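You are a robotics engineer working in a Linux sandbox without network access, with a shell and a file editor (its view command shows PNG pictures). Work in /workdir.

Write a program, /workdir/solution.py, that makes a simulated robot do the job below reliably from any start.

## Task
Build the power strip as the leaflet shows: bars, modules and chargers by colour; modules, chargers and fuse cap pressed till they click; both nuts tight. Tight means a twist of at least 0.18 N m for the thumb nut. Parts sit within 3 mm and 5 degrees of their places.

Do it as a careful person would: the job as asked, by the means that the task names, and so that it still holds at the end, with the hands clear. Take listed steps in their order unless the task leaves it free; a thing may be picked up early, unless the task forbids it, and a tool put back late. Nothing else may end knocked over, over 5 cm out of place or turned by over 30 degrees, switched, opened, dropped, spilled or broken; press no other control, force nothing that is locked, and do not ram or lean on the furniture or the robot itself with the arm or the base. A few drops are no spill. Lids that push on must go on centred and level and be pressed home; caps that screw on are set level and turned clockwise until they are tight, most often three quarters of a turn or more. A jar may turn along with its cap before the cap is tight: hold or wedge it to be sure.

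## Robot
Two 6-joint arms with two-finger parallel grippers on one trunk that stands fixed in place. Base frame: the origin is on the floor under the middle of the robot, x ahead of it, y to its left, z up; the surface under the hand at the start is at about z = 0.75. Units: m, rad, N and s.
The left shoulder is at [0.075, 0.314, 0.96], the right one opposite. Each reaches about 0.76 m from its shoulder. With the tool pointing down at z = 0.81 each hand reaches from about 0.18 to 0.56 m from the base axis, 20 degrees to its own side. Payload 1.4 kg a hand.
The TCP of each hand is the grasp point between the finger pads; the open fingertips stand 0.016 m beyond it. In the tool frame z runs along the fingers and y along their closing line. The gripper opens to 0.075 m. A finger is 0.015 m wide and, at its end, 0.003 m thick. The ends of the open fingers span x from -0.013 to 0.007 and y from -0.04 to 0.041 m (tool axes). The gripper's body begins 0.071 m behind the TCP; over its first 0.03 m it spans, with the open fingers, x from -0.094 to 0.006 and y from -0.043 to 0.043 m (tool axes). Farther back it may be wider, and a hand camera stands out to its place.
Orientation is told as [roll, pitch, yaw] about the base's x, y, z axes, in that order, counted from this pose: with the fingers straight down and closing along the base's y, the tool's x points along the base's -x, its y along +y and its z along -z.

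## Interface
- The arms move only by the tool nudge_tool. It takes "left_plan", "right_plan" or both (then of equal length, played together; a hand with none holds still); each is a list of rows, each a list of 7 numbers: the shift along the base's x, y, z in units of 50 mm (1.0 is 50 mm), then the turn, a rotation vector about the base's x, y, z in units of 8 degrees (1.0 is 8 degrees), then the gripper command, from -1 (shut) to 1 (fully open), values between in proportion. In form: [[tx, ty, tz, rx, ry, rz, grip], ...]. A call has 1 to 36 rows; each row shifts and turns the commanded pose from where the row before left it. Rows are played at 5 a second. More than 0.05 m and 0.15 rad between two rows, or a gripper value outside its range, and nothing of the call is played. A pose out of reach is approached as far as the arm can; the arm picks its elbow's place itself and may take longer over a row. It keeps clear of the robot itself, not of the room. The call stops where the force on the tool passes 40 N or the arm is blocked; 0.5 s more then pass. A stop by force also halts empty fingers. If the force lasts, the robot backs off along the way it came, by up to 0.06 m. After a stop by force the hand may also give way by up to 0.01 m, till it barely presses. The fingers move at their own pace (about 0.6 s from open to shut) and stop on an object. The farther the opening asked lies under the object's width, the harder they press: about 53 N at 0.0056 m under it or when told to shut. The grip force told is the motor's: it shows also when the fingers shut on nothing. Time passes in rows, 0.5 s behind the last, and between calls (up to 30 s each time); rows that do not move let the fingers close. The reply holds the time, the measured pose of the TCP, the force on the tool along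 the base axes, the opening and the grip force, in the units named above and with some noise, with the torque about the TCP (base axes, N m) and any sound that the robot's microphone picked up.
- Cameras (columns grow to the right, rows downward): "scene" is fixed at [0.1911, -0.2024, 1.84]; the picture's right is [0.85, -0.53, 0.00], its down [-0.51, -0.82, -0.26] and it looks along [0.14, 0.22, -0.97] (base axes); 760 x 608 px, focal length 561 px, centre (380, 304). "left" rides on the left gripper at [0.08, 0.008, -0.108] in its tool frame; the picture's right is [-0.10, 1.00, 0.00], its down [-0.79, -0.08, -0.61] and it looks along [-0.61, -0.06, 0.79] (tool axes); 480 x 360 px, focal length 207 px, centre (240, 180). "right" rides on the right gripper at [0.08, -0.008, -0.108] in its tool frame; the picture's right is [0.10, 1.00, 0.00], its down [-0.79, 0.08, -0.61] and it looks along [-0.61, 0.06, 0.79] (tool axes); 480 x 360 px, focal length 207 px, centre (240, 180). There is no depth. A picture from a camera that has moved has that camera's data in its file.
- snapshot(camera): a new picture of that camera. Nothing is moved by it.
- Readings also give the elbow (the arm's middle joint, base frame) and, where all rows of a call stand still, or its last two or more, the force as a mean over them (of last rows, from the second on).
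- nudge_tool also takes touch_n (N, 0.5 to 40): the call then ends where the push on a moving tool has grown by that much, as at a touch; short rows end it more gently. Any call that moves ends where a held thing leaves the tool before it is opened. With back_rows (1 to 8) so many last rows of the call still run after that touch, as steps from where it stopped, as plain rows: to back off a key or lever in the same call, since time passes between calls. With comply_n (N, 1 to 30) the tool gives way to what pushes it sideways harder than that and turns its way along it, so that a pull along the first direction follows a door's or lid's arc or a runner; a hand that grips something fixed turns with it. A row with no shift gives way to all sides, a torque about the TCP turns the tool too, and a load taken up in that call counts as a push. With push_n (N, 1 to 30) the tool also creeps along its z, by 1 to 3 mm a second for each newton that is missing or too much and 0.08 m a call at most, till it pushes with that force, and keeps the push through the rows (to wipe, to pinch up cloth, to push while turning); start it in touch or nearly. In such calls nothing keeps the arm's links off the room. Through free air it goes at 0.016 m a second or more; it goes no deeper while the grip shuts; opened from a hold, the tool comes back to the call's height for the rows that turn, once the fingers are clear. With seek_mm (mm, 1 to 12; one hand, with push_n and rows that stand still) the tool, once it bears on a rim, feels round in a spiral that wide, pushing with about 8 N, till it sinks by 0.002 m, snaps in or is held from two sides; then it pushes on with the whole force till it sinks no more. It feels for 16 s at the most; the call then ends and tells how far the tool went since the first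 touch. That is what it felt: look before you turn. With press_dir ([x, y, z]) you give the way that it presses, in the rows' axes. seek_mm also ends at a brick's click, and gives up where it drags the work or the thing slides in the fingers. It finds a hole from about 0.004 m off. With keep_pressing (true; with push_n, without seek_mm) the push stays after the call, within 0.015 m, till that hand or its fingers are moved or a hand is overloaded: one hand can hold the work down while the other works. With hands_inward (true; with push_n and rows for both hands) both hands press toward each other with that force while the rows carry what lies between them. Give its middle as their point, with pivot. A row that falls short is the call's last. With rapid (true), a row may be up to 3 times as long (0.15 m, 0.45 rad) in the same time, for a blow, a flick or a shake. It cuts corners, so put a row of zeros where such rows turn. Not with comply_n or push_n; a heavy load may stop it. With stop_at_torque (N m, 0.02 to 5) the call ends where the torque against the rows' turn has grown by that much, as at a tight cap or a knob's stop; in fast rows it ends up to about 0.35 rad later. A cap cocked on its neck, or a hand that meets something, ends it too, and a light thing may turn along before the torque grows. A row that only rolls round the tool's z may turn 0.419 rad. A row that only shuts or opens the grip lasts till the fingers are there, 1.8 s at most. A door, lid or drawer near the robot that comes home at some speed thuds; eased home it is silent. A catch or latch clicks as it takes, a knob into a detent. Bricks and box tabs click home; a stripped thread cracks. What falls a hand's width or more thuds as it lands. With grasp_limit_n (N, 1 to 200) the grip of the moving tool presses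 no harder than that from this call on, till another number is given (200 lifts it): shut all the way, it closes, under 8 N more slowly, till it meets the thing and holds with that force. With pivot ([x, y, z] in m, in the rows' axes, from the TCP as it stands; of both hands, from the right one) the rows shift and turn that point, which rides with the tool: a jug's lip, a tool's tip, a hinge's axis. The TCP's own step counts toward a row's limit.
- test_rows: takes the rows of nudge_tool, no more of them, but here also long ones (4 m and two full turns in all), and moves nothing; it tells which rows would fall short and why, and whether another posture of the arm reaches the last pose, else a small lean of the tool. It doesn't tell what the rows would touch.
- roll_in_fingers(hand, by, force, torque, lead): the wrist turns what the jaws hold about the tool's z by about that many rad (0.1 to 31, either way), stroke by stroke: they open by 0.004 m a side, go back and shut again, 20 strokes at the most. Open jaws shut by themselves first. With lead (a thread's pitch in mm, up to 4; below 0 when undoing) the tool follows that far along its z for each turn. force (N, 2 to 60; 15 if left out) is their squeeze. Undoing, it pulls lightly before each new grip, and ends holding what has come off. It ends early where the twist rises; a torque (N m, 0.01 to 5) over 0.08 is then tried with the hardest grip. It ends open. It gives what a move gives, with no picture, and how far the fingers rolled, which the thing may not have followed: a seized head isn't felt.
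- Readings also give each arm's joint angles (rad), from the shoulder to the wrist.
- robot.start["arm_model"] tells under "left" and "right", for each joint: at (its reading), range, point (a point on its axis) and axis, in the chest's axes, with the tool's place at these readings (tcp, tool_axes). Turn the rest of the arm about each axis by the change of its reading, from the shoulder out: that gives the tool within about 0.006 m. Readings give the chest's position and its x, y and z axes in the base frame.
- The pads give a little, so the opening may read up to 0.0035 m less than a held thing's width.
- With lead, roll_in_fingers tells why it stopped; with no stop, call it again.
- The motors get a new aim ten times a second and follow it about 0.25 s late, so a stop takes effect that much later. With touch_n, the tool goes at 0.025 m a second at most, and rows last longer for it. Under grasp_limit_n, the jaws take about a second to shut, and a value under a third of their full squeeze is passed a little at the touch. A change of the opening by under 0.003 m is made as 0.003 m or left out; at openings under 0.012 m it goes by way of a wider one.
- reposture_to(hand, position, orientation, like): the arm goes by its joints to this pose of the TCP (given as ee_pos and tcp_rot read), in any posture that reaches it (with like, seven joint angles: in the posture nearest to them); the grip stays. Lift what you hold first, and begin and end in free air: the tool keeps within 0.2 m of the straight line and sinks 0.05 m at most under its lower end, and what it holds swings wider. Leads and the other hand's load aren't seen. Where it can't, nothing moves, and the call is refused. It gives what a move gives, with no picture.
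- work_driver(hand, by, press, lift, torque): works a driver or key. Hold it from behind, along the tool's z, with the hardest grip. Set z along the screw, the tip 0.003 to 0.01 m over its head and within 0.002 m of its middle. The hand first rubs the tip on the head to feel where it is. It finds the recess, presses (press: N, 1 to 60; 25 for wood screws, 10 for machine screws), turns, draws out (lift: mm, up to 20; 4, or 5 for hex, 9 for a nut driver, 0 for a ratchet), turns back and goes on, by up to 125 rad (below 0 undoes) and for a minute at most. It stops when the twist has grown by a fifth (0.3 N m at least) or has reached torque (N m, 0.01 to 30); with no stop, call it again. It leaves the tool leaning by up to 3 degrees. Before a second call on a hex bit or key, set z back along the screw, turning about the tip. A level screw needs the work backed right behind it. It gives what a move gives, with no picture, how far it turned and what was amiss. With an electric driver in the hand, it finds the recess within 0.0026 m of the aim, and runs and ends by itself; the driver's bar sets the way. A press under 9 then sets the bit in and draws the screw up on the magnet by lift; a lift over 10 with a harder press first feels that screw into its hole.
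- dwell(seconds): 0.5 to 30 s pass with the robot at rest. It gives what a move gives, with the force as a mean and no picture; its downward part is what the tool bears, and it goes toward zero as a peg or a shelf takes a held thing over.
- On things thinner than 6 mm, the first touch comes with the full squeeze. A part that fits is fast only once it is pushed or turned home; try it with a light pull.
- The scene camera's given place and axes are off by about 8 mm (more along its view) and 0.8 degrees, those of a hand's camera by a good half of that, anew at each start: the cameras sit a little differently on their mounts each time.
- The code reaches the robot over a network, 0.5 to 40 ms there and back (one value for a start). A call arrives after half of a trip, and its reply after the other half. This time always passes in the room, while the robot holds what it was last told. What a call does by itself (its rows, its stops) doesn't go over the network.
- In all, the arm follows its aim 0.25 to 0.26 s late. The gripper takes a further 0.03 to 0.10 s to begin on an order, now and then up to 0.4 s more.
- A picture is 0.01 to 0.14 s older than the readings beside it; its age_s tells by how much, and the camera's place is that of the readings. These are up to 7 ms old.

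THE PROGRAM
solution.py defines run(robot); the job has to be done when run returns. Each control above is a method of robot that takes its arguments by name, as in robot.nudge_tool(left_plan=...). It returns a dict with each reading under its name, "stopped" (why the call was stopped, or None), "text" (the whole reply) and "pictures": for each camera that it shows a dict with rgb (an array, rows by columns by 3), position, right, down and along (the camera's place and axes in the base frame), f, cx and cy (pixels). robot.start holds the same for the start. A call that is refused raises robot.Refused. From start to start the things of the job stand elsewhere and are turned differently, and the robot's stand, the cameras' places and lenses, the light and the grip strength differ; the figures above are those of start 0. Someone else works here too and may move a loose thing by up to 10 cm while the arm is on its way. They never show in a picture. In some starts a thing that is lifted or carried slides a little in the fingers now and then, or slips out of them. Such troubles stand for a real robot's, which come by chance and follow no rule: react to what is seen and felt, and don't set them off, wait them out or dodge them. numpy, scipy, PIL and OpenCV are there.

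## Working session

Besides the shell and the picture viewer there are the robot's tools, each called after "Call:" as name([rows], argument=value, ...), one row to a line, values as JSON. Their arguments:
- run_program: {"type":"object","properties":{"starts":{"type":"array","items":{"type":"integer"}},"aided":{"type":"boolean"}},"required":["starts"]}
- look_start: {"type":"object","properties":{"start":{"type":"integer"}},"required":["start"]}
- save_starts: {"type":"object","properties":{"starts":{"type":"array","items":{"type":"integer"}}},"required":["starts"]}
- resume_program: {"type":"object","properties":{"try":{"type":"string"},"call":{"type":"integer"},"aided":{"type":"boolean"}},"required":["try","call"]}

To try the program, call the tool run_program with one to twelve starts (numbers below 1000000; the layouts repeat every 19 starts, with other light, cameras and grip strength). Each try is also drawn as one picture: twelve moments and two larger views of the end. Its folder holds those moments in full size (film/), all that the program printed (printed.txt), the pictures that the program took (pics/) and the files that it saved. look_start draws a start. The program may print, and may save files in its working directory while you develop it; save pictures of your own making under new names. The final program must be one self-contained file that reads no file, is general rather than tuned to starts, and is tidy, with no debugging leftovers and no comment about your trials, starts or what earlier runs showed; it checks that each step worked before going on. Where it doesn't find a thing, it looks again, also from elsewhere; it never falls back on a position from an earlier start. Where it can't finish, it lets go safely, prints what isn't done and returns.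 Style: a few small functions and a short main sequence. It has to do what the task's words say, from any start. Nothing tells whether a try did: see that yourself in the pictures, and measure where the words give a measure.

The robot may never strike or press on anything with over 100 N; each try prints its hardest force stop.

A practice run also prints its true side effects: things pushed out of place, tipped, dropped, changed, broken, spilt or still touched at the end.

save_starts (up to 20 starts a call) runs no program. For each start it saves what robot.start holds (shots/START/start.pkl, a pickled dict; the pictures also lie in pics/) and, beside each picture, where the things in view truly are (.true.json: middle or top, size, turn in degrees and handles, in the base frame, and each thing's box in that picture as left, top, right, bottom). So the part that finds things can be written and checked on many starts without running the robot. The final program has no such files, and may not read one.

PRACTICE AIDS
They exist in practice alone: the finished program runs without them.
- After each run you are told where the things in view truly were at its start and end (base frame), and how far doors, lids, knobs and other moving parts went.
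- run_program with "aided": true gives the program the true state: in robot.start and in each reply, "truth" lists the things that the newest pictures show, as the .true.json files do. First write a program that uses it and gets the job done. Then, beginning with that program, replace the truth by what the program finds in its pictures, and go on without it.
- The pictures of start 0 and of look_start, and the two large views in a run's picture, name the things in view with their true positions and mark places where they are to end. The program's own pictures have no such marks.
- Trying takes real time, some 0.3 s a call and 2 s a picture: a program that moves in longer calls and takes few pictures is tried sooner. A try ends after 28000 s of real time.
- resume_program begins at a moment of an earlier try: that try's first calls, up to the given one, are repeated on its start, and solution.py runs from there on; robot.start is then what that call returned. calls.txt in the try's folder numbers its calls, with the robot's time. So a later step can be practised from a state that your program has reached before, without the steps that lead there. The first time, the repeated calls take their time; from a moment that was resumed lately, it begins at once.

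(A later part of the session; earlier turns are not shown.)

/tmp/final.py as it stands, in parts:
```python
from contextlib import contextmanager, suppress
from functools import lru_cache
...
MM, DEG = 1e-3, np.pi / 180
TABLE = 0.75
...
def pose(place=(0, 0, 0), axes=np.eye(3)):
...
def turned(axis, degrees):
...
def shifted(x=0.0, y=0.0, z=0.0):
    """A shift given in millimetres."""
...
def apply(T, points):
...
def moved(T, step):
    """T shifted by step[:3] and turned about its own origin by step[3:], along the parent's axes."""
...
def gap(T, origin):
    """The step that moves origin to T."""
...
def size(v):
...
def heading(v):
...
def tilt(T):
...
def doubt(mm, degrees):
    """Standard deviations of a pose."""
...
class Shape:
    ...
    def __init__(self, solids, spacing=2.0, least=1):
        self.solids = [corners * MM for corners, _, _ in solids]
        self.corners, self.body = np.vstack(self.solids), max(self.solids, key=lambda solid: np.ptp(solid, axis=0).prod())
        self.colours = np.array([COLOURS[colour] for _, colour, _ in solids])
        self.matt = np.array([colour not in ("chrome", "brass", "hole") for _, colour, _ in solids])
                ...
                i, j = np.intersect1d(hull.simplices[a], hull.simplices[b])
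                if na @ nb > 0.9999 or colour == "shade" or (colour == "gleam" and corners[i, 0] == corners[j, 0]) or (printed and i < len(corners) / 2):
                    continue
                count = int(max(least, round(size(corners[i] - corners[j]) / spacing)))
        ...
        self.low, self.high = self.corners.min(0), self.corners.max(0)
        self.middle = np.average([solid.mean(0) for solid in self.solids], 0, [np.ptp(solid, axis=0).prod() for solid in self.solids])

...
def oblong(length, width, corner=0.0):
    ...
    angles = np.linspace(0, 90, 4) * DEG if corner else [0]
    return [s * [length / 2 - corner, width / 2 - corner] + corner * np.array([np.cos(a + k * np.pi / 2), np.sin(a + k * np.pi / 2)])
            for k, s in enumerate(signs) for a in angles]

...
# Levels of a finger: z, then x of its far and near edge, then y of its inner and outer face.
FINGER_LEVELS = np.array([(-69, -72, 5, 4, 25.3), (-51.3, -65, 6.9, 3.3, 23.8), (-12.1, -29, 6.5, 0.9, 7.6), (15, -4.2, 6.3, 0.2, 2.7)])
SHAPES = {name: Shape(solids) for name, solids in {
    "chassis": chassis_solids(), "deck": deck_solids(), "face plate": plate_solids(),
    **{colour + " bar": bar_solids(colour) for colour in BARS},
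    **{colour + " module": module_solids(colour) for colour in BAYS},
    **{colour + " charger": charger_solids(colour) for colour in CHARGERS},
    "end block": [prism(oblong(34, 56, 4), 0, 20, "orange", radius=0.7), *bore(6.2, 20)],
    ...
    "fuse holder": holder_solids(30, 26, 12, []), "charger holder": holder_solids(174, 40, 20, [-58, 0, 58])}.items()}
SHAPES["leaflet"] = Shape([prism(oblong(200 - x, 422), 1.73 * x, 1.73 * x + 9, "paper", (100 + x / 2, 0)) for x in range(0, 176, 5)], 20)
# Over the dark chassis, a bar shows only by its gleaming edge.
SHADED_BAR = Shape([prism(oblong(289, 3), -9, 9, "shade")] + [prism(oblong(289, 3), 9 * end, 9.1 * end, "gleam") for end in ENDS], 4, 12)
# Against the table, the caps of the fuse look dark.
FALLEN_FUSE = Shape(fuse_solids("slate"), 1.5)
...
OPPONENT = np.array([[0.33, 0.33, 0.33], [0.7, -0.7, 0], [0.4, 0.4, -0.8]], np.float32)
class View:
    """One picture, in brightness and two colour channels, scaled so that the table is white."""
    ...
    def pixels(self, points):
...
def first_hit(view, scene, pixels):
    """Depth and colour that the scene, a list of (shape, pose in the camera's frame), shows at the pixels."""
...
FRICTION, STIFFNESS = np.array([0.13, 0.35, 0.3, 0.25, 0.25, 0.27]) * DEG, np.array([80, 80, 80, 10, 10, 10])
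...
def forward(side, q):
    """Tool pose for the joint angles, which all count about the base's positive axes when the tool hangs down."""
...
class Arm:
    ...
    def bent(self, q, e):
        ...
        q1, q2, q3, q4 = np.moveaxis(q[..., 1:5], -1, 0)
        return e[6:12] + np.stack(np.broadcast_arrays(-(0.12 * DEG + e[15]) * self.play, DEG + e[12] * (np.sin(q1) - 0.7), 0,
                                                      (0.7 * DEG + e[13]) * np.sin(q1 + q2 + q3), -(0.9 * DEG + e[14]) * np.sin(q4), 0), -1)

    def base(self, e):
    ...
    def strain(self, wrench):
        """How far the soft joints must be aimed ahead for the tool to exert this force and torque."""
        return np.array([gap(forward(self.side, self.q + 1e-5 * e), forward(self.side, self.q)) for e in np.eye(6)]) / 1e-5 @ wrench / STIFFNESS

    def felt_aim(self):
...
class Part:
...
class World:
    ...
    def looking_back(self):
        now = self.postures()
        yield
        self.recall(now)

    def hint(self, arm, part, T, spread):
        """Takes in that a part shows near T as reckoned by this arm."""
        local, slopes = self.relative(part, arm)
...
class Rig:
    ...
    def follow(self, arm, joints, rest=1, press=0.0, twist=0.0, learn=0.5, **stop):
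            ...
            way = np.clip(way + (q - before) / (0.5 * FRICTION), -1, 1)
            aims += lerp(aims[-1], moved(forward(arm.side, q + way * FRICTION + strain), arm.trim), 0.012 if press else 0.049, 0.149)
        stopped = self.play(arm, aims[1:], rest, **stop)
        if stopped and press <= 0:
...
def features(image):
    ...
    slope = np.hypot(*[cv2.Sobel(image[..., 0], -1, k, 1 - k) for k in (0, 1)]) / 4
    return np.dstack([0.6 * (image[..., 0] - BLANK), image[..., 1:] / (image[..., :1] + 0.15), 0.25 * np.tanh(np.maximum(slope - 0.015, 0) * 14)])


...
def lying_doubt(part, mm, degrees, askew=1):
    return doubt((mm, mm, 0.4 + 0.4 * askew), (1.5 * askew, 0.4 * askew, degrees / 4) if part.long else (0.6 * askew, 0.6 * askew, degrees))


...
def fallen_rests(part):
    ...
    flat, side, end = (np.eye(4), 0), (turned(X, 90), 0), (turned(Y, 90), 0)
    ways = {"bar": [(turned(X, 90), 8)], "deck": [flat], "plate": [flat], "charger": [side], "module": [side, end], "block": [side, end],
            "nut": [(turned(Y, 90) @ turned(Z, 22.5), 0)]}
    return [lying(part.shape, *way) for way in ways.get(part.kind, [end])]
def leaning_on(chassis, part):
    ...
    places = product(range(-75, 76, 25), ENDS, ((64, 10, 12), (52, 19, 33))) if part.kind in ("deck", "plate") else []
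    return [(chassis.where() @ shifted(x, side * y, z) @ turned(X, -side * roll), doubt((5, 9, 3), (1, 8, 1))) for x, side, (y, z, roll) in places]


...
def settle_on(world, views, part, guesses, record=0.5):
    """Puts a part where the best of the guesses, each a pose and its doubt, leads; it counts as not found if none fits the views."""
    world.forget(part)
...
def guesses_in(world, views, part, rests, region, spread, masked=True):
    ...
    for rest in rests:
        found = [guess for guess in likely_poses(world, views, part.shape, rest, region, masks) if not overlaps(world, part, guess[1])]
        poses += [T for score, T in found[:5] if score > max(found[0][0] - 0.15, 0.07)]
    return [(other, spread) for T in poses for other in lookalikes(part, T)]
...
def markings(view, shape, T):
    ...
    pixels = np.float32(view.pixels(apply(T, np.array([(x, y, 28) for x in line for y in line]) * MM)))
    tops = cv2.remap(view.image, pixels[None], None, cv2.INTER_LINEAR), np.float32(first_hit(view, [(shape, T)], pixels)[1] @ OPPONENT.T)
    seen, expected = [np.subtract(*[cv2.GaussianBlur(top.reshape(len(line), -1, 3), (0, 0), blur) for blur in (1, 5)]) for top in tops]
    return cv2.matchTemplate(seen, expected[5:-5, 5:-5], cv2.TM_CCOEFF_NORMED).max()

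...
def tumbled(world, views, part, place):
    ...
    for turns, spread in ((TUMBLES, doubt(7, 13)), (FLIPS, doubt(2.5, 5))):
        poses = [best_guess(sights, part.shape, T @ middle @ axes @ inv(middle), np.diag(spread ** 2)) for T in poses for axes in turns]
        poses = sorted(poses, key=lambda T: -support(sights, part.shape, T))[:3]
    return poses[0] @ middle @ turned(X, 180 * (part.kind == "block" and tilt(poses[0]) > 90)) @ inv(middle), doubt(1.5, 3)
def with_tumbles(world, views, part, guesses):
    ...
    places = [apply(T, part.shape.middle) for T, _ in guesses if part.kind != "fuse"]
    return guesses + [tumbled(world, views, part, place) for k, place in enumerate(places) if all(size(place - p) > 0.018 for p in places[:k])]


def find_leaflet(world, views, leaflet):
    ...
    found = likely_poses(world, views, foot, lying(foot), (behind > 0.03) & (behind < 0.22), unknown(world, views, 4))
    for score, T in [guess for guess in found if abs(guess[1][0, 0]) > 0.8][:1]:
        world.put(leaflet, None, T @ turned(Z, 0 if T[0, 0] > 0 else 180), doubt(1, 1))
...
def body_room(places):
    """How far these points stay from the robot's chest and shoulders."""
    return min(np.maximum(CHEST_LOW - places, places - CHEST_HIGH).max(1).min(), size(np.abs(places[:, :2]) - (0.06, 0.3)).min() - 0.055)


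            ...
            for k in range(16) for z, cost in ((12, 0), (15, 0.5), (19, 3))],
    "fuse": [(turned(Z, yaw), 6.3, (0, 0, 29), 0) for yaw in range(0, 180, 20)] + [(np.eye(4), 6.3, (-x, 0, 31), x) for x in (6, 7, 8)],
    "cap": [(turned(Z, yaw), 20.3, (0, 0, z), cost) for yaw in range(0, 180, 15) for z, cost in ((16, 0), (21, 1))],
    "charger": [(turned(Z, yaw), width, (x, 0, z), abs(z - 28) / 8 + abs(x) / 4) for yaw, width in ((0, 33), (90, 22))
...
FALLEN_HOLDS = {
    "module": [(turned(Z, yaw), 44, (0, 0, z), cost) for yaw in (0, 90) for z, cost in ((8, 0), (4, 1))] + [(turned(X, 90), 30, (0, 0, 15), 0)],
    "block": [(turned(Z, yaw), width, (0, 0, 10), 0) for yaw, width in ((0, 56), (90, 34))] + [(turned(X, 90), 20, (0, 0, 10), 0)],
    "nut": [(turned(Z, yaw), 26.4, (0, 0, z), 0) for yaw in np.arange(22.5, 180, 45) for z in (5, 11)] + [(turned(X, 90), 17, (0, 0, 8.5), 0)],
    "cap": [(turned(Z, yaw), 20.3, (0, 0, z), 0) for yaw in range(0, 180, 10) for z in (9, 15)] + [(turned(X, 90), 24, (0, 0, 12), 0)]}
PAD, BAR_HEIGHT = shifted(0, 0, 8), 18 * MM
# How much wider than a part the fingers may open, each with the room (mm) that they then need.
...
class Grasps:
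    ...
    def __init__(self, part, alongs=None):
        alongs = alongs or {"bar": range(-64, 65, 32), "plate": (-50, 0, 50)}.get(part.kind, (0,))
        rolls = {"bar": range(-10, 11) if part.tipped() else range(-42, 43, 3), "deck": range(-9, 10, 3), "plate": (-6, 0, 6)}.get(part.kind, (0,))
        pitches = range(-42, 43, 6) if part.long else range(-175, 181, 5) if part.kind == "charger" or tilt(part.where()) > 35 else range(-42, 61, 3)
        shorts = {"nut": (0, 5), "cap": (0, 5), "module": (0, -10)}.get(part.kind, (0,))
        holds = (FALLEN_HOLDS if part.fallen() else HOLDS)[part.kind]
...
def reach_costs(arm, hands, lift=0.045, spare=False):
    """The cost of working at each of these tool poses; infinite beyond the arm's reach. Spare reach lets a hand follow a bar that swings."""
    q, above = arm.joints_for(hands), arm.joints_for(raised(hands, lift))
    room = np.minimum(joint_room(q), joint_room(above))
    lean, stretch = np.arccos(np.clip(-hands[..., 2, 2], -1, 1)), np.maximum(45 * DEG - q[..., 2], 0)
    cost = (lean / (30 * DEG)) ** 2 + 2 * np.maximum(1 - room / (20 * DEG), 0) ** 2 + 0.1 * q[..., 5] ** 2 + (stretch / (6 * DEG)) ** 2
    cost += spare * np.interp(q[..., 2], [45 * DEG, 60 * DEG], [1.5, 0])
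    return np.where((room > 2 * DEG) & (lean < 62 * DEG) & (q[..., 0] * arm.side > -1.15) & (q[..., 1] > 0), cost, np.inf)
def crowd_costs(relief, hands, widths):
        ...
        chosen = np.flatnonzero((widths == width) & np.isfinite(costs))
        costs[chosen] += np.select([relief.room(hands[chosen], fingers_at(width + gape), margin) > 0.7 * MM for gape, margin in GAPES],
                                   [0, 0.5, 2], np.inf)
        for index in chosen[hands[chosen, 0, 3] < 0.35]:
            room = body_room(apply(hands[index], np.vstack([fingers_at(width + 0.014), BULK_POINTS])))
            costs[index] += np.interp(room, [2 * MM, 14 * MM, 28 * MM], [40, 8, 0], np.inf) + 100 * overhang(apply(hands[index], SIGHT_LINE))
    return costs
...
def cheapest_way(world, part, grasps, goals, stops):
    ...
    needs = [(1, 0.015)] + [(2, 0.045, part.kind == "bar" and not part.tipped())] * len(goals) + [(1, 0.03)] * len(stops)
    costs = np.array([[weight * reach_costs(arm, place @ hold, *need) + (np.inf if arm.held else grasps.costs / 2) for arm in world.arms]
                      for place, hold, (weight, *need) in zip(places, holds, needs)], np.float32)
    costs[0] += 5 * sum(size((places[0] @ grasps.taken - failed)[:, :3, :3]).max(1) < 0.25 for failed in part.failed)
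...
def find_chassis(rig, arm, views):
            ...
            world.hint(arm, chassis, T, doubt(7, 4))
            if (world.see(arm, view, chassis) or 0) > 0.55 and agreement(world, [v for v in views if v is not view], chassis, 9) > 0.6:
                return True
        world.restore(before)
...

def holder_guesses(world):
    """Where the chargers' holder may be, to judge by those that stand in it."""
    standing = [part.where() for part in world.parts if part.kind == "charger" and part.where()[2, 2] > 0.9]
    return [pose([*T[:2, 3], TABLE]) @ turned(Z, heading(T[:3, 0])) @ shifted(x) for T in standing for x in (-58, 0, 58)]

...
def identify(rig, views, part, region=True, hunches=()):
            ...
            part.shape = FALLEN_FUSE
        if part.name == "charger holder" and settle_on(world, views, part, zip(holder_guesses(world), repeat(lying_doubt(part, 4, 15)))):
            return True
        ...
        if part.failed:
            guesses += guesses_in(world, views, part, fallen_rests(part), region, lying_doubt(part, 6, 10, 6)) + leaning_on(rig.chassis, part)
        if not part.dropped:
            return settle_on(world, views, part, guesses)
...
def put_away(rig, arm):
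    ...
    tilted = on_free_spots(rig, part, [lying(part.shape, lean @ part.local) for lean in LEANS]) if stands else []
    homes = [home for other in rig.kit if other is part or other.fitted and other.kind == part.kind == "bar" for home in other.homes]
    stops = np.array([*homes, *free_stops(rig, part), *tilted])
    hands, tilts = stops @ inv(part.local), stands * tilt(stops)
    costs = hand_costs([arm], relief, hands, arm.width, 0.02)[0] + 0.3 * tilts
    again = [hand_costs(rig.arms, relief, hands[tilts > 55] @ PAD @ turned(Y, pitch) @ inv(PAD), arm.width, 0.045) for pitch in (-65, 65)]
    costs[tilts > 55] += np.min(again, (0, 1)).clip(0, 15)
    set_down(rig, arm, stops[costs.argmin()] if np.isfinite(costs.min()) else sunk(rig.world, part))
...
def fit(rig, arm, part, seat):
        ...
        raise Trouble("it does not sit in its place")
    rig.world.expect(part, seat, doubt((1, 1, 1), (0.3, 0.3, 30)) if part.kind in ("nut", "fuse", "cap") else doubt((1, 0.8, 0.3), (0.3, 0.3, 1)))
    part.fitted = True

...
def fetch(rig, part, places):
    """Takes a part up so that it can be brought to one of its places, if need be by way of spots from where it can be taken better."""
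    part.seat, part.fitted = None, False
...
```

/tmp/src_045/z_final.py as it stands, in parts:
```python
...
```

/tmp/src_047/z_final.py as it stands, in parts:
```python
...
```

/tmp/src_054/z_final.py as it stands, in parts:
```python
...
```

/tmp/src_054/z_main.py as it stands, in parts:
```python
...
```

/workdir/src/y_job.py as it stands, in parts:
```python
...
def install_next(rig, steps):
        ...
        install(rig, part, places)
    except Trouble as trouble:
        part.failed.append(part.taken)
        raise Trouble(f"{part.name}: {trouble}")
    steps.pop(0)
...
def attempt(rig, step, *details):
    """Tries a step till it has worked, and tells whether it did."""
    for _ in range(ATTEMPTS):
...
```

```bash
cd /workdir && grep -B22 "TROUBLE green bar" runs/063_start231/log.txt | grep -v -E "shot|^see|route|KEEP" | sed -E "s/ +/ /g; s/\[ /[/g" | cut -c1-150;  grep -B22 "TROUBLE white charger" runs/063_start231/log.txt | grep -v -E "shot|^see|route|KEEP" | sed -E "s/ +/ /g; s/\[ /[/g" | cut -c1-150
```

```text
 TRUE chassis est [436.2 22.8 785.5] -86.9 true None
===== install green bar
way green bar 27.9957 [(0, 3892, 1)] 1 2
#110 167.0 r 17 at [261.5 -481.8 949.4] lag [-3.8 1.4 1.4] F [0.7 0.1 0.5] w 19.9
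#112 176.8 l 43 at [603.8 257.3 799.3] lag [1.4 2.6 1.3] F [-0.4 -0.1 0.1] w 42.8
#114 178.0 l 3 at [606.9 258.1 778.9] lag [-0.2 1.2 -3.5] F [-0.6 0.1 -0.3] w 31.7
 miss [-3.4 -0.7 1.5 -0.2 -0.1 -0.1]
#115 179.0 l 2 at [607.9 258.8 776.9] lag [-0.5 1. -2.9] F [-0.6 0.5 0.9] w 31.7
 miss [-2.4 -0. -0.6 0.1 -0.2 0.5]
#116 179.9 l 2 at [607.7 258.1 776.5] lag [-1.2 -0.1 -2.4] F [0.2 -0.3 -0.7] w 31.7
 miss [-2.6 -0.8 -0.9 -0.1 -0.2 0. ]
#117 180.8 l 2 at [607. 258.8 776.6] lag [-0.5 0.6 -2.6] F [-0.1 0.4 -0.2] w 31.7
 miss [-3.2 -0.1 -0.8 0.1 -0.1 -0.2]
#118 181.8 l 2 at [606.5 258.2 776.4] lag [-0.1 0.6 -2.1] F [-0.7 0.1 0.6] w 31.7
 miss [-3.8 -0.7 -1. -0. 0.2 0.3]
#119 182.7 l 2 at [605.2 258.3 771.8] lag [1.7 0.5 2.8] F [1.6 0. -1. ] w 31.7
 miss [-5.1 -0.6 -5.7 -0.1 0.5 -0.2]
TROUBLE green bar: the hand cannot get there
#1146 1733.9 r 38 at [274.6 -350.4 814.6] lag [-0.5 1.1 -4.4] F [0.1 0.4 0.6] w 58.1
#1148 1735.1 r 3 at [271. -348.1 793.5] lag [0.6 1.1 -4.8] F [-0.1 0.9 -0.3] w 47.1
 miss [-2.6 1.6 -0.6 0.1 0.2 -0. ]
#1149 1736.1 r 2 at [274.9 -351. 793.8] lag [0.3 1. -3.1] F [0.1 0.1 0.2] w 47.1
 miss [1.3 -1.3 -0.3 -0.2 -0.1 -0.1]
#1150 1737.0 r 2 at [272.8 -348.7 794.4] lag [-1.2 1.6 -3.2] F [-0.4 -0.6 -1. ] w 47.1
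 miss [-0.8 1. 0.3 -0.1 -0.2 0.1]
#1152 1738.4 r 4 at [276. -352.1 769.7] lag [-1.1 1. -7.2] F [-1.5 -1.1 4.5] w 47.1
 miss [2.4 -2.4 1.7 -0.3 -0. -0. ]
#1153 1739.3 r 2 at [276. -351.1 769.9] lag [-4.8 5.2 -7.5] F [-0.1 -1.2 2.3] w 47.1 felt [4.3 -8.7 2.3 -2.2 -0.3 1. ]
 miss [2.5 -1.3 2. -0. -0.4 -0.1]
#1154 1740.3 r 2 at [275.8 -351. 769.8] lag [-6.7 5.2 -9.3] F [-0.1 -1.3 2.5] w 47.1 felt [5.7 -9. 3.4 -2. -1. 0.8]
 miss [2.3 -1.3 1.9 0.1 -0.5 -0.6]
#1155 1741.2 r 2 at [275.8 -351.4 769.6] lag [-7.7 5.8 -9.2] F [-1.2 -2.3 3.5] w 47.1 felt [6.7 -11.2 1.2 -2.8 -1. 0.6]
 miss [2.2 -1.7 1.7 0. -0.3 -0.3]
#1156 1742.2 r 2 at [275.7 -351.4 769.5] lag [-8.8 7.2 -10.6] F [0.1 -3.6 5.3] w 46.9 felt [7.7 -15.6 -1.2 -3.7 -0.7 0.2]
 miss [2.1 -1.6 1.6 0. -0.3 -0.3]
#1157 1743.1 r 2 at [275.9 -351.5 769.6] lag [-4.5 3.8 -7.3] F [-1.1 -0.3 2.7] w 47.1
TROUBLE white charger: the hand cannot get there
```

```bash
cd /workdir && export OMP_NUM_THREADS=1 && python3 - <<'E'
from ed import *
sub('a','from contextlib import','''"""Builds the power strip as its leaflet shows.

The parts are found by fitting their known shapes to the hand cameras' pictures. One Kalman filter holds their poses
together with the errors of both arms, and is corrected by new pictures before every grip and while a part goes in.
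A step that does not work raises Trouble; the hands are then freed, the part is looked for again, and the step is repeated.
Poses are 4 x 4 matrices in metres; the sizes of shapes are given in millimetres.
"""
from contextlib import''')
sub('b','''                if na @ nb > 0.9999 or colour == "shade" or (colour == "gleam" and corners[i, 0] == corners[j, 0]) or (printed and i < len(corners) / 2):
''','''                dark = colour == "shade" or colour == "gleam" and corners[i, 0] == corners[j, 0]
                if na @ nb > 0.9999 or dark or printed and i < len(corners) / 2:
''')
sub('b','''        self.corners, self.body = np.vstack(self.solids), max(self.solids, key=lambda solid: np.ptp(solid, axis=0).prod())
''','''        bulks = [np.ptp(solid, axis=0).prod() for solid in self.solids]
        self.corners, self.body = np.vstack(self.solids), self.solids[np.argmax(bulks)]
''')
sub('b','0, [np.ptp(solid, axis=0).prod() for solid in self.solids])','0, bulks)')
sub('b','''    return [s * [length / 2 - corner, width / 2 - corner] + corner * np.array([np.cos(a + k * np.pi / 2), np.sin(a + k * np.pi / 2)])
            for k, s in enumerate(signs) for a in angles]''','''    return [sign * [length / 2 - corner, width / 2 - corner] + corner * np.array([np.cos(a), np.sin(a)])
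            for k, sign in enumerate(signs) for a in np.add(angles, k * np.pi / 2)]''')
sub('c','''(-51.3, -65, 6.9, 3.3, 23.8), (-12.1''','''(-51.3, -65, 6.9, 3.3, 23.8),
                          (-12.1''')
sub('c','''(100 + x / 2, 0)) for x in range(0, 176, 5)], 20)''','''(100 + x / 2, 0))
                           for x in range(0, 176, 5)], 20)''')
sub('c','''"shade")] + [prism''','''"shade")]
                   + [prism''')
sub('e','''        return e[6:12] + np.stack(np.broadcast_arrays(-(0.12 * DEG + e[15]) * self.play, DEG + e[12] * (np.sin(q1) - 0.7), 0,
                                                      (0.7 * DEG + e[13]) * np.sin(q1 + q2 + q3), -(0.9 * DEG + e[14]) * np.sin(q4), 0), -1)
''','''        slack, shoulder = -(0.12 * DEG + e[15]) * self.play, DEG + e[12] * (np.sin(q1) - 0.7)
        wrist = (0.7 * DEG + e[13]) * np.sin(q1 + q2 + q3), -(0.9 * DEG + e[14]) * np.sin(q4)
        return e[6:12] + np.stack(np.broadcast_arrays(slack, shoulder, 0, *wrist, 0), -1)
''')
sub('e','''        return np.array([gap(forward(self.side, self.q + 1e-5 * e), forward(self.side, self.q)) for e in np.eye(6)]) / 1e-5 @ wrench / STIFFNESS
''','''        levers = np.array([gap(forward(self.side, self.q + 1e-5 * e), forward(self.side, self.q)) for e in np.eye(6)]) / 1e-5
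        return levers @ wrench / STIFFNESS
''')
sub('g','''            aims += lerp(aims[-1], moved(forward(arm.side, q + way * FRICTION + strain), arm.trim), 0.012 if press else 0.049, 0.149)
''','''            aim = moved(forward(arm.side, q + way * FRICTION + strain), arm.trim)
            aims += lerp(aims[-1], aim, 0.012 if press else 0.049, 0.149)
''')
sub('h','''    return np.dstack([0.6 * (image[..., 0] - BLANK), image[..., 1:] / (image[..., :1] + 0.15), 0.25 * np.tanh(np.maximum(slope - 0.015, 0) * 14)])
''','''    sharp = 0.25 * np.tanh(np.maximum(slope - 0.015, 0) * 14)
    return np.dstack([0.6 * (image[..., 0] - BLANK), image[..., 1:] / (image[..., :1] + 0.15), sharp])
''')
sub('h','''    return doubt((mm, mm, 0.4 + 0.4 * askew), (1.5 * askew, 0.4 * askew, degrees / 4) if part.long else (0.6 * askew, 0.6 * askew, degrees))
''','''    turns = (1.5 * askew, 0.4 * askew, degrees / 4) if part.long else (0.6 * askew, 0.6 * askew, degrees)
    return doubt((mm, mm, 0.4 + 0.4 * askew), turns)
''')
sub('h','''"charger": [side], "module": [side, end], "block": [side, end],
            "nut"''','''"charger": [side],
            "module": [side, end], "block": [side, end], "nut"''')
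sub('h','''doubt((5, 9, 3), (1, 8, 1))) for x, side''','''doubt((5, 9, 3), (1, 8, 1)))
            for x, side''')
sub('h','''"""Puts a part where the best of the guesses, each a pose and its doubt, leads; it counts as not found if none fits the views."""''',
 '''"""Puts a part where the best of the guesses, each a pose and its doubt, leads. Tells whether any fits the views."""''')
sub('h','''        found = [guess for guess in likely_poses(world, views, part.shape, rest, region, masks) if not overlaps(world, part, guess[1])]
''','''        found = likely_poses(world, views, part.shape, rest, region, masks)
        found = [(score, T) for score, T in found if not overlaps(world, part, T)]
''')
sub('h','''    tops = cv2.remap(view.image, pixels[None], None, cv2.INTER_LINEAR), np.float32(first_hit(view, [(shape, T)], pixels)[1] @ OPPONENT.T)
    seen, expected = [np.subtract(*[cv2.GaussianBlur(top.reshape(len(line), -1, 3), (0, 0), blur) for blur in (1, 5)]) for top in tops]
''','''    seen = cv2.remap(view.image, pixels.reshape(len(line), -1, 2), None, cv2.INTER_LINEAR)
    expected = np.float32(first_hit(view, [(shape, T)], pixels)[1] @ OPPONENT.T).reshape(seen.shape)
    seen, expected = [cv2.GaussianBlur(top, (0, 0), 1) - cv2.GaussianBlur(top, (0, 0), 5) for top in (seen, expected)]
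''')
sub('h','''np.diag(spread ** 2)) for T in poses for axes in turns]''','''np.diag(spread ** 2))
                 for T in poses for axes in turns]''')
sub('h','''    return guesses + [tumbled(world, views, part, place) for k, place in enumerate(places) if all(size(place - p) > 0.018 for p in places[:k])]
''','''    apart = [place for k, place in enumerate(places) if all(size(place - other) > 0.018 for other in places[:k])]
    return guesses + [tumbled(world, views, part, place) for place in apart]
''')
sub('h','''    for score, T in [guess for guess in found if abs(guess[1][0, 0]) > 0.8][:1]:''','''    for T in [T for _, T in found if abs(T[0, 0]) > 0.8][:1]:''')
sub('i','''    return min(np.maximum(CHEST_LOW - places, places - CHEST_HIGH).max(1).min(), size(np.abs(places[:, :2]) - (0.06, 0.3)).min() - 0.055)
''','''    chest = np.maximum(CHEST_LOW - places, places - CHEST_HIGH).max(1).min()
    return min(chest, size(np.abs(places[:, :2]) - (0.06, 0.3)).min() - 0.055)
''')
sub('i','''for yaw in range(0, 180, 20)] + [(np.eye(4), 6.3''','''for yaw in range(0, 180, 20)]
    + [(np.eye(4), 6.3''')
sub('i','''] + [(turned(X, 90), 30,''',''']
    + [(turned(X, 90), 30,''')
sub('i','''] + [(turned(X, 90), 17,''',''']
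    + [(turned(X, 90), 17,''')
sub('i','''] + [(turned(X, 90), 24,''',''']
    + [(turned(X, 90), 24,''')
sub('i','''        rolls = {"bar": range(-10, 11) if part.tipped() else range(-42, 43, 3), "deck": range(-9, 10, 3), "plate": (-6, 0, 6)}.get(part.kind, (0,))
        pitches = range(-42, 43, 6) if part.long else range(-175, 181, 5) if part.kind == "charger" or tilt(part.where()) > 35 else range(-42, 61, 3)
''','''        bar_rolls = range(-10, 11) if part.tipped() else range(-42, 43, 3)
        rolls = {"bar": bar_rolls, "deck": range(-9, 10, 3), "plate": (-6, 0, 6)}.get(part.kind, (0,))
        all_round = part.kind == "charger" or tilt(part.where()) > 35
        pitches = range(-42, 43, 6) if part.long else range(-175, 181, 5) if all_round else range(-42, 61, 3)
''')
sub('i','''infinite beyond the arm's reach. Spare reach lets a hand follow a bar that swings."""''','''infinite beyond the arm's reach.

    Spare reach lets a hand follow a bar that swings."""''')
sub('i','''    cost = (lean / (30 * DEG)) ** 2 + 2 * np.maximum(1 - room / (20 * DEG), 0) ** 2 + 0.1 * q[..., 5] ** 2 + (stretch / (6 * DEG)) ** 2
    cost += spare''','''    cost = (lean / (30 * DEG)) ** 2 + 2 * np.maximum(1 - room / (20 * DEG), 0) ** 2 + 0.1 * q[..., 5] ** 2
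    cost += (stretch / (6 * DEG)) ** 2 + spare''')
sub('i','''        costs[chosen] += np.select([relief.room(hands[chosen], fingers_at(width + gape), margin) > 0.7 * MM for gape, margin in GAPES],
                                   [0, 0.5, 2], np.inf)
''','''        clear = [relief.room(hands[chosen], fingers_at(width + extra), margin) > 0.7 * MM for extra, margin in GAPES]
        costs[chosen] += np.select(clear, [0, 0.5, 2], np.inf)
''')
sub('i','''np.inf) + 100 * overhang(apply(hands[index], SIGHT_LINE))''','''np.inf)
            costs[index] += 100 * overhang(apply(hands[index], SIGHT_LINE))''')
sub('i','''grasps.costs / 2) for arm in world.arms]
                      for place, hold, (weight, *need) in zip(places, holds, needs)], np.float32)''','''grasps.costs / 2)
                       for arm in world.arms] for place, hold, (weight, *need) in zip(places, holds, needs)], np.float32)''')
sub('j','''            if (world.see(arm, view, chassis) or 0) > 0.55 and agreement(world, [v for v in views if v is not view], chassis, 9) > 0.6:
''','''            others = [other for other in views if other is not view]
            if (world.see(arm, view, chassis) or 0) > 0.55 and agreement(world, others, chassis, 9) > 0.6:
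''')
sub('j','''def holder_guesses(world):''','''def holder_guesses(world, holder):''')
sub('j','''    return [pose([*T[:2, 3], TABLE]) @ turned(Z, heading(T[:3, 0])) @ shifted(x) for T in standing for x in (-58, 0, 58)]''',
'''    return [(pose([*T[:2, 3], TABLE]) @ turned(Z, heading(T[:3, 0])) @ shifted(x), lying_doubt(holder, 4, 15))
            for T in standing for x in (-58, 0, 58)]''')
sub('j','''zip(holder_guesses(world), repeat(lying_doubt(part, 4, 15)))):''','''holder_guesses(world, part)):''')
sub('j','''lying_doubt(part, 6, 10, 6)) + leaning_on(rig.chassis, part)''','''lying_doubt(part, 6, 10, 6))
            guesses += leaning_on(rig.chassis, part)''')
sub('k','''    homes = [home for other in rig.kit if other is part or other.fitted and other.kind == part.kind == "bar" for home in other.homes]
''','''    alike = [other for other in rig.kit if other is part or other.fitted and other.kind == part.kind == "bar"]
    homes = [home for other in alike for home in other.homes]
''')
sub('k','''arm.width, 0.045) for pitch in (-65, 65)]''','''arm.width, 0.045)
             for pitch in (-65, 65)]''')
sub('k','''    rig.world.expect(part, seat, doubt((1, 1, 1), (0.3, 0.3, 30)) if part.kind in ("nut", "fuse", "cap") else doubt((1, 0.8, 0.3), (0.3, 0.3, 1)))
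''','''    spins = part.kind in ("nut", "fuse", "cap")
    rig.world.expect(part, seat, doubt(1, (0.3, 0.3, 30)) if spins else doubt((1, 0.8, 0.3), (0.3, 0.3, 1)))
''')
sub('k','''"""Takes a part up so that it can be brought to one of its places, if need be by way of spots from where it can be taken better."""''',
'''"""Takes a part up so that it can be brought to one of its places, if need be after setting it down and taking it anew."""''')
sub('f','''        now = self.postures()
        yield
        self.recall(now)
''','''        now = self.postures()
        try:
            yield
        finally:
            self.recall(now)
''')
E
python3 build.py src/z_final.py /tmp/final.py --final; awk 'length>130' /tmp/final.py; python3 -c "
import sys; sys.path.insert(0,'/tmp'); import final"; cat t18.py; ls /tmp/w_*.pkl | wc -l
```

```text
            self.heights[margin] = cv2.dilate(self.heights[0], cv2.getStructuringElement(cv2.MORPH_ELLIPSE, (2 * margin + 1,) * 2))
    "block": [(turned(Z, yaw), width, (0, 0, 10), 0) for yaw, width in ((0, 56), (90, 34))] + [(turned(X, 90), 20, (0, 0, 10), 0)],
    """Looks for a part around where it was last, then from ever more places. After many failures it may have been knocked over."""
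    """Brings the open fingers around a part, looking at it on the way. By a flat bar the nearer finger keeps close to its edge."""
    """Empties the hands after trouble. On its way to its seat, a part that cannot be left on the table is kept for another try."""
    return seen and np.hypot(astray(rig, part, seat), 0.75 * offset(rig, part, seat)[2]) < (2.4 if part.kind == "bar" else 3.3) * MM
# offline planner over stored worlds: t18.py [layouts] ; env K=regex of names to show always
from t11 import *
import glob,sys,os,re
WAY=[]
S.note=lambda *a:WAY.append(a)
def cw(*a):
    try: return cheapest_way(*a)
    except Trouble: return None
def desc(arm,h):
    q=arm.joints_for(h)/DEG
    return 'ln%d r%d e%d w%d'%(np.arccos(-h[2,2])/DEG,round(np.arcsin(h[2,1])/DEG),q[2],q[5])
def one(f):
    out=[]
    w,views,tr=pickle.load(open(f,'rb')); ch=w.parts[0]; out.append('L%d'%(int(f[-6:-4])%19))
    for p in w.parts: p.__dict__={**Part(p.name).__dict__,**p.__dict__}; p.shape=SHAPES[p.name]
    fh=[p for p in w.parts if p.name=='fuse holder']
    if fh and not [p for p in w.parts if p.name=='fuse']: w.put(w.add('fuse'),None,fh[0].where()@shifted(z=3),doubt(1,1))
    class rig: world=w; chassis=ch; kit=w.parts[1:]; spots=[p.where()[:2,3] for p in w.parts if p.kind in('module','block')]
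    for part,Se in leaflet_steps(rig):
        name=part.name
        t=time.time(); G=Grasps(part); goals=[ch.where()@s for s in Se]
        if re.search(os.environ.get('ONLY','.'),name):
          st=free_stops(rig,part)
          if part.kind=='bar' and part.tipped():
            T=part.where(); G=Grasps(part,[45*np.sign(T[1,0])]); goals=[pose([0.35,-0.06,0.87])@turned(Z,-50)@turned(Y,-45)@turned(Z,90*np.sign(T[1,0])-heading(T[:3,0]))@pose(axes=T[:3,:3])]
          WAY.clear(); way=cw(w,part,G,goals,st); cost=way and WAY[0][2]
          if way:
            pl=[part.where(),*goals,*st]; at=0; s=''
            for a,g,e in WAY[0][3]:
                arm=w.arms[a]; s+=' | %s w%d %s %s -> %s'%(arm.name[0],G.widths[g]*1e3,((G.held[g]@PAD)[:3,3]*1e3).round().astype(int).tolist(),desc(arm,pl[at]@(G.held if at else G.taken)[g]),desc(arm,pl[e]@G.held[g])); at=e
            if cost>8+6*len(WAY[0][3]) or (part.long and cost>float(os.environ.get("C",7))): out.append('  %s %.1f %s'%(name,cost,s))
          else: out.append('  NONE %s %s'%(name,part.where()[:3,3]*1e3))
        part.homes,part.fitted=[part.where()],True; part.parent,part.local=ch,Se[0]
    return '\n'.join(out)
from multiprocessing import Pool
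fs=[f for f in sorted(glob.glob('/tmp/w_*.pkl')) if len(sys.argv)==1 or str(int(f[-6:-4])%19) in sys.argv]
for o in map(one,fs): print(o,flush=True)
10
```

```bash
cd /workdir && export OMP_NUM_THREADS=1 && python3 - <<'E'
from ed import *
sub('i','''            self.heights[margin] = cv2.dilate(self.heights[0], cv2.getStructuringElement(cv2.MORPH_ELLIPSE, (2 * margin + 1,) * 2))
''','''            around = cv2.getStructuringElement(cv2.MORPH_ELLIPSE, (2 * margin + 1,) * 2)
            self.heights[margin] = cv2.dilate(self.heights[0], around)
''')
sub('i','''] + [(turned(X, 90), 20,''',''']
    + [(turned(X, 90), 20,''')
sub('k','''ever more places. After many failures it may have been knocked over."""''','''ever more places. After many failures it may lie on its side."""''')
sub('k','''"""Brings the open fingers around a part, looking at it on the way. By a flat bar the nearer finger keeps close to its edge."""''',
'''"""Brings the open fingers around a part, looking at it on the way. The nearer finger keeps close to a flat bar's edge."""''')
sub('k','''"""Empties the hands after trouble. On its way to its seat, a part that cannot be left on the table is kept for another try."""''',
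'''"""Empties the hands after trouble; a part that cannot be left on the table is kept for another try at its seat."""''')
sub('k','''    return seen and np.hypot(astray(rig, part, seat), 0.75 * offset(rig, part, seat)[2]) < (2.4 if part.kind == "bar" else 3.3) * MM
''','''    off = np.hypot(astray(rig, part, seat), 0.75 * offset(rig, part, seat)[2])
    return seen and off < (2.4 if part.kind == "bar" else 3.3) * MM
''')
sub('y','''    """Tries a step till it has worked, and tells whether it did."""''','''    """Tries a step till it has worked, and tells whether it did. A fit that breaks down counts as trouble too."""''')
sub('y','''        except Trouble as trouble:
            print(trouble)
            note("TROUBLE", trouble); keep("trouble", rig)  #D''','''        except (Trouble, ValueError) as trouble:
            print("Trouble:", trouble)
            note("TROUBLE", trouble, isinstance(trouble, ValueError) and __import__("traceback").format_exc() or ""); keep("trouble", rig)  #D''')
E
rm -rf runs/03[4-9]*/shots.pkl runs/04[0-4]*/shots.pkl runs/03*/pics runs/04[0-4]*/pics; df -h . | tail -1
python3 build.py && rm -rf /tmp/src_064 && cp -r src /tmp/src_064; cat t37.py | head -40
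```

```text
/dev/vda        252G   27G   55G  33% /
from lib import *
import sys,glob
S=sol(); globals().update({k:v for k,v in S.__dict__.items() if not k.startswith('__')})
np.set_printoptions(precision=3,suppress=True)
def state(f):
    class R: start=None; Refused=Exception
    return S.revive(R,open(glob.glob(f)[0],'rb').read())[0]
if __name__=='__main__':
  rig=state('runs/034_start81/state_224_trouble.pkl'); w=rig.world
  part=[p for p in w.parts if p.name=='deck'][0]
  print(part.where(), rig.chassis.where())
  G=Grasps(part); h=part.where()@G.taken; g=rig.chassis.where()@seats(part)[0]@G.held
  R=Relief(w,[part])
  for a in w.arms:
    c0=reach_costs(a,h,.015); c1=reach_costs(a,g,.045)
    print(a.name,np.isfinite(c0).sum(),np.isfinite(c1).sum(),np.isfinite(c0+c1).sum(), a.error[6:12]/DEG, a.error[:3]*1e3)
    for i in np.flatnonzero(np.isfinite(c0))[::12]:
        print(i,G.widths[i],c0[i],c1[i],crowd_costs(R,h[[i]],G.widths[[i]]),crowd_costs(R,g[[i]],G.widths[[i]]),(a.joints_for(h[i])/DEG).round(),(a.joints_for(g[i])/DEG).round())
```

```bash
cd /workdir && export OMP_NUM_THREADS=1 && python3 build.py src/z_final.py /tmp/final.py --final && cat /tmp/src_063/[a-y]_*.py | grep -v '#D$' > /tmp/old.py && python3 - <<'E'
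import sys,pickle,glob; sys.path.insert(0,'/tmp')
import numpy as np, old, final as new
st=pickle.load(open(glob.glob('shots/*/start.pkl')[0],'rb'))
out=[]
for M in (old,new):
    r=[]
    for k,s in M.SHAPES.items(): r+=[s.points,s.middle,s.body]
    r.append(M.SHADED_BAR.points)
    w=M.World(st); a=w.arms[0]; a.error=np.random.default_rng(0).normal(size=len(a.error))*a.ERRORS
    r+=[a.where(),a.strain(np.arange(6.)),a.joints_for(np.array([a.where()]*2))]
    v=M.View(st['pictures']['left'],a); r.append(M.features(v.image)); r.append(M.markings(v,M.SHAPES['white module'],M.pose([0.01,-0.05,.2])@M.DOWN))
    ch=w.add('chassis'); w.put(ch,None,M.pose([.4,0,.75])@M.turned(M.Z,90),M.doubt(1,1))
    for n in ('green bar','deck','red charger','thumb nut'):
        p=w.add(n); w.put(p,None,M.pose([.26,.2,.76])@M.turned(M.Z,90),M.lying_doubt(p,3,4,2)); G=M.Grasps(p); h=p.where()@G.taken[::7]
        r+=[G.costs,M.reach_costs(a,h,.04,True),M.crowd_costs(M.Relief(w,[p]),h,G.widths[::7]),w.cov]; w.forget(p)
    out.append(r)
print([i for i,(a,b) in enumerate(zip(*out)) if not np.allclose(a,b)],len(out[0]))
E
```

```text
[] 91
```

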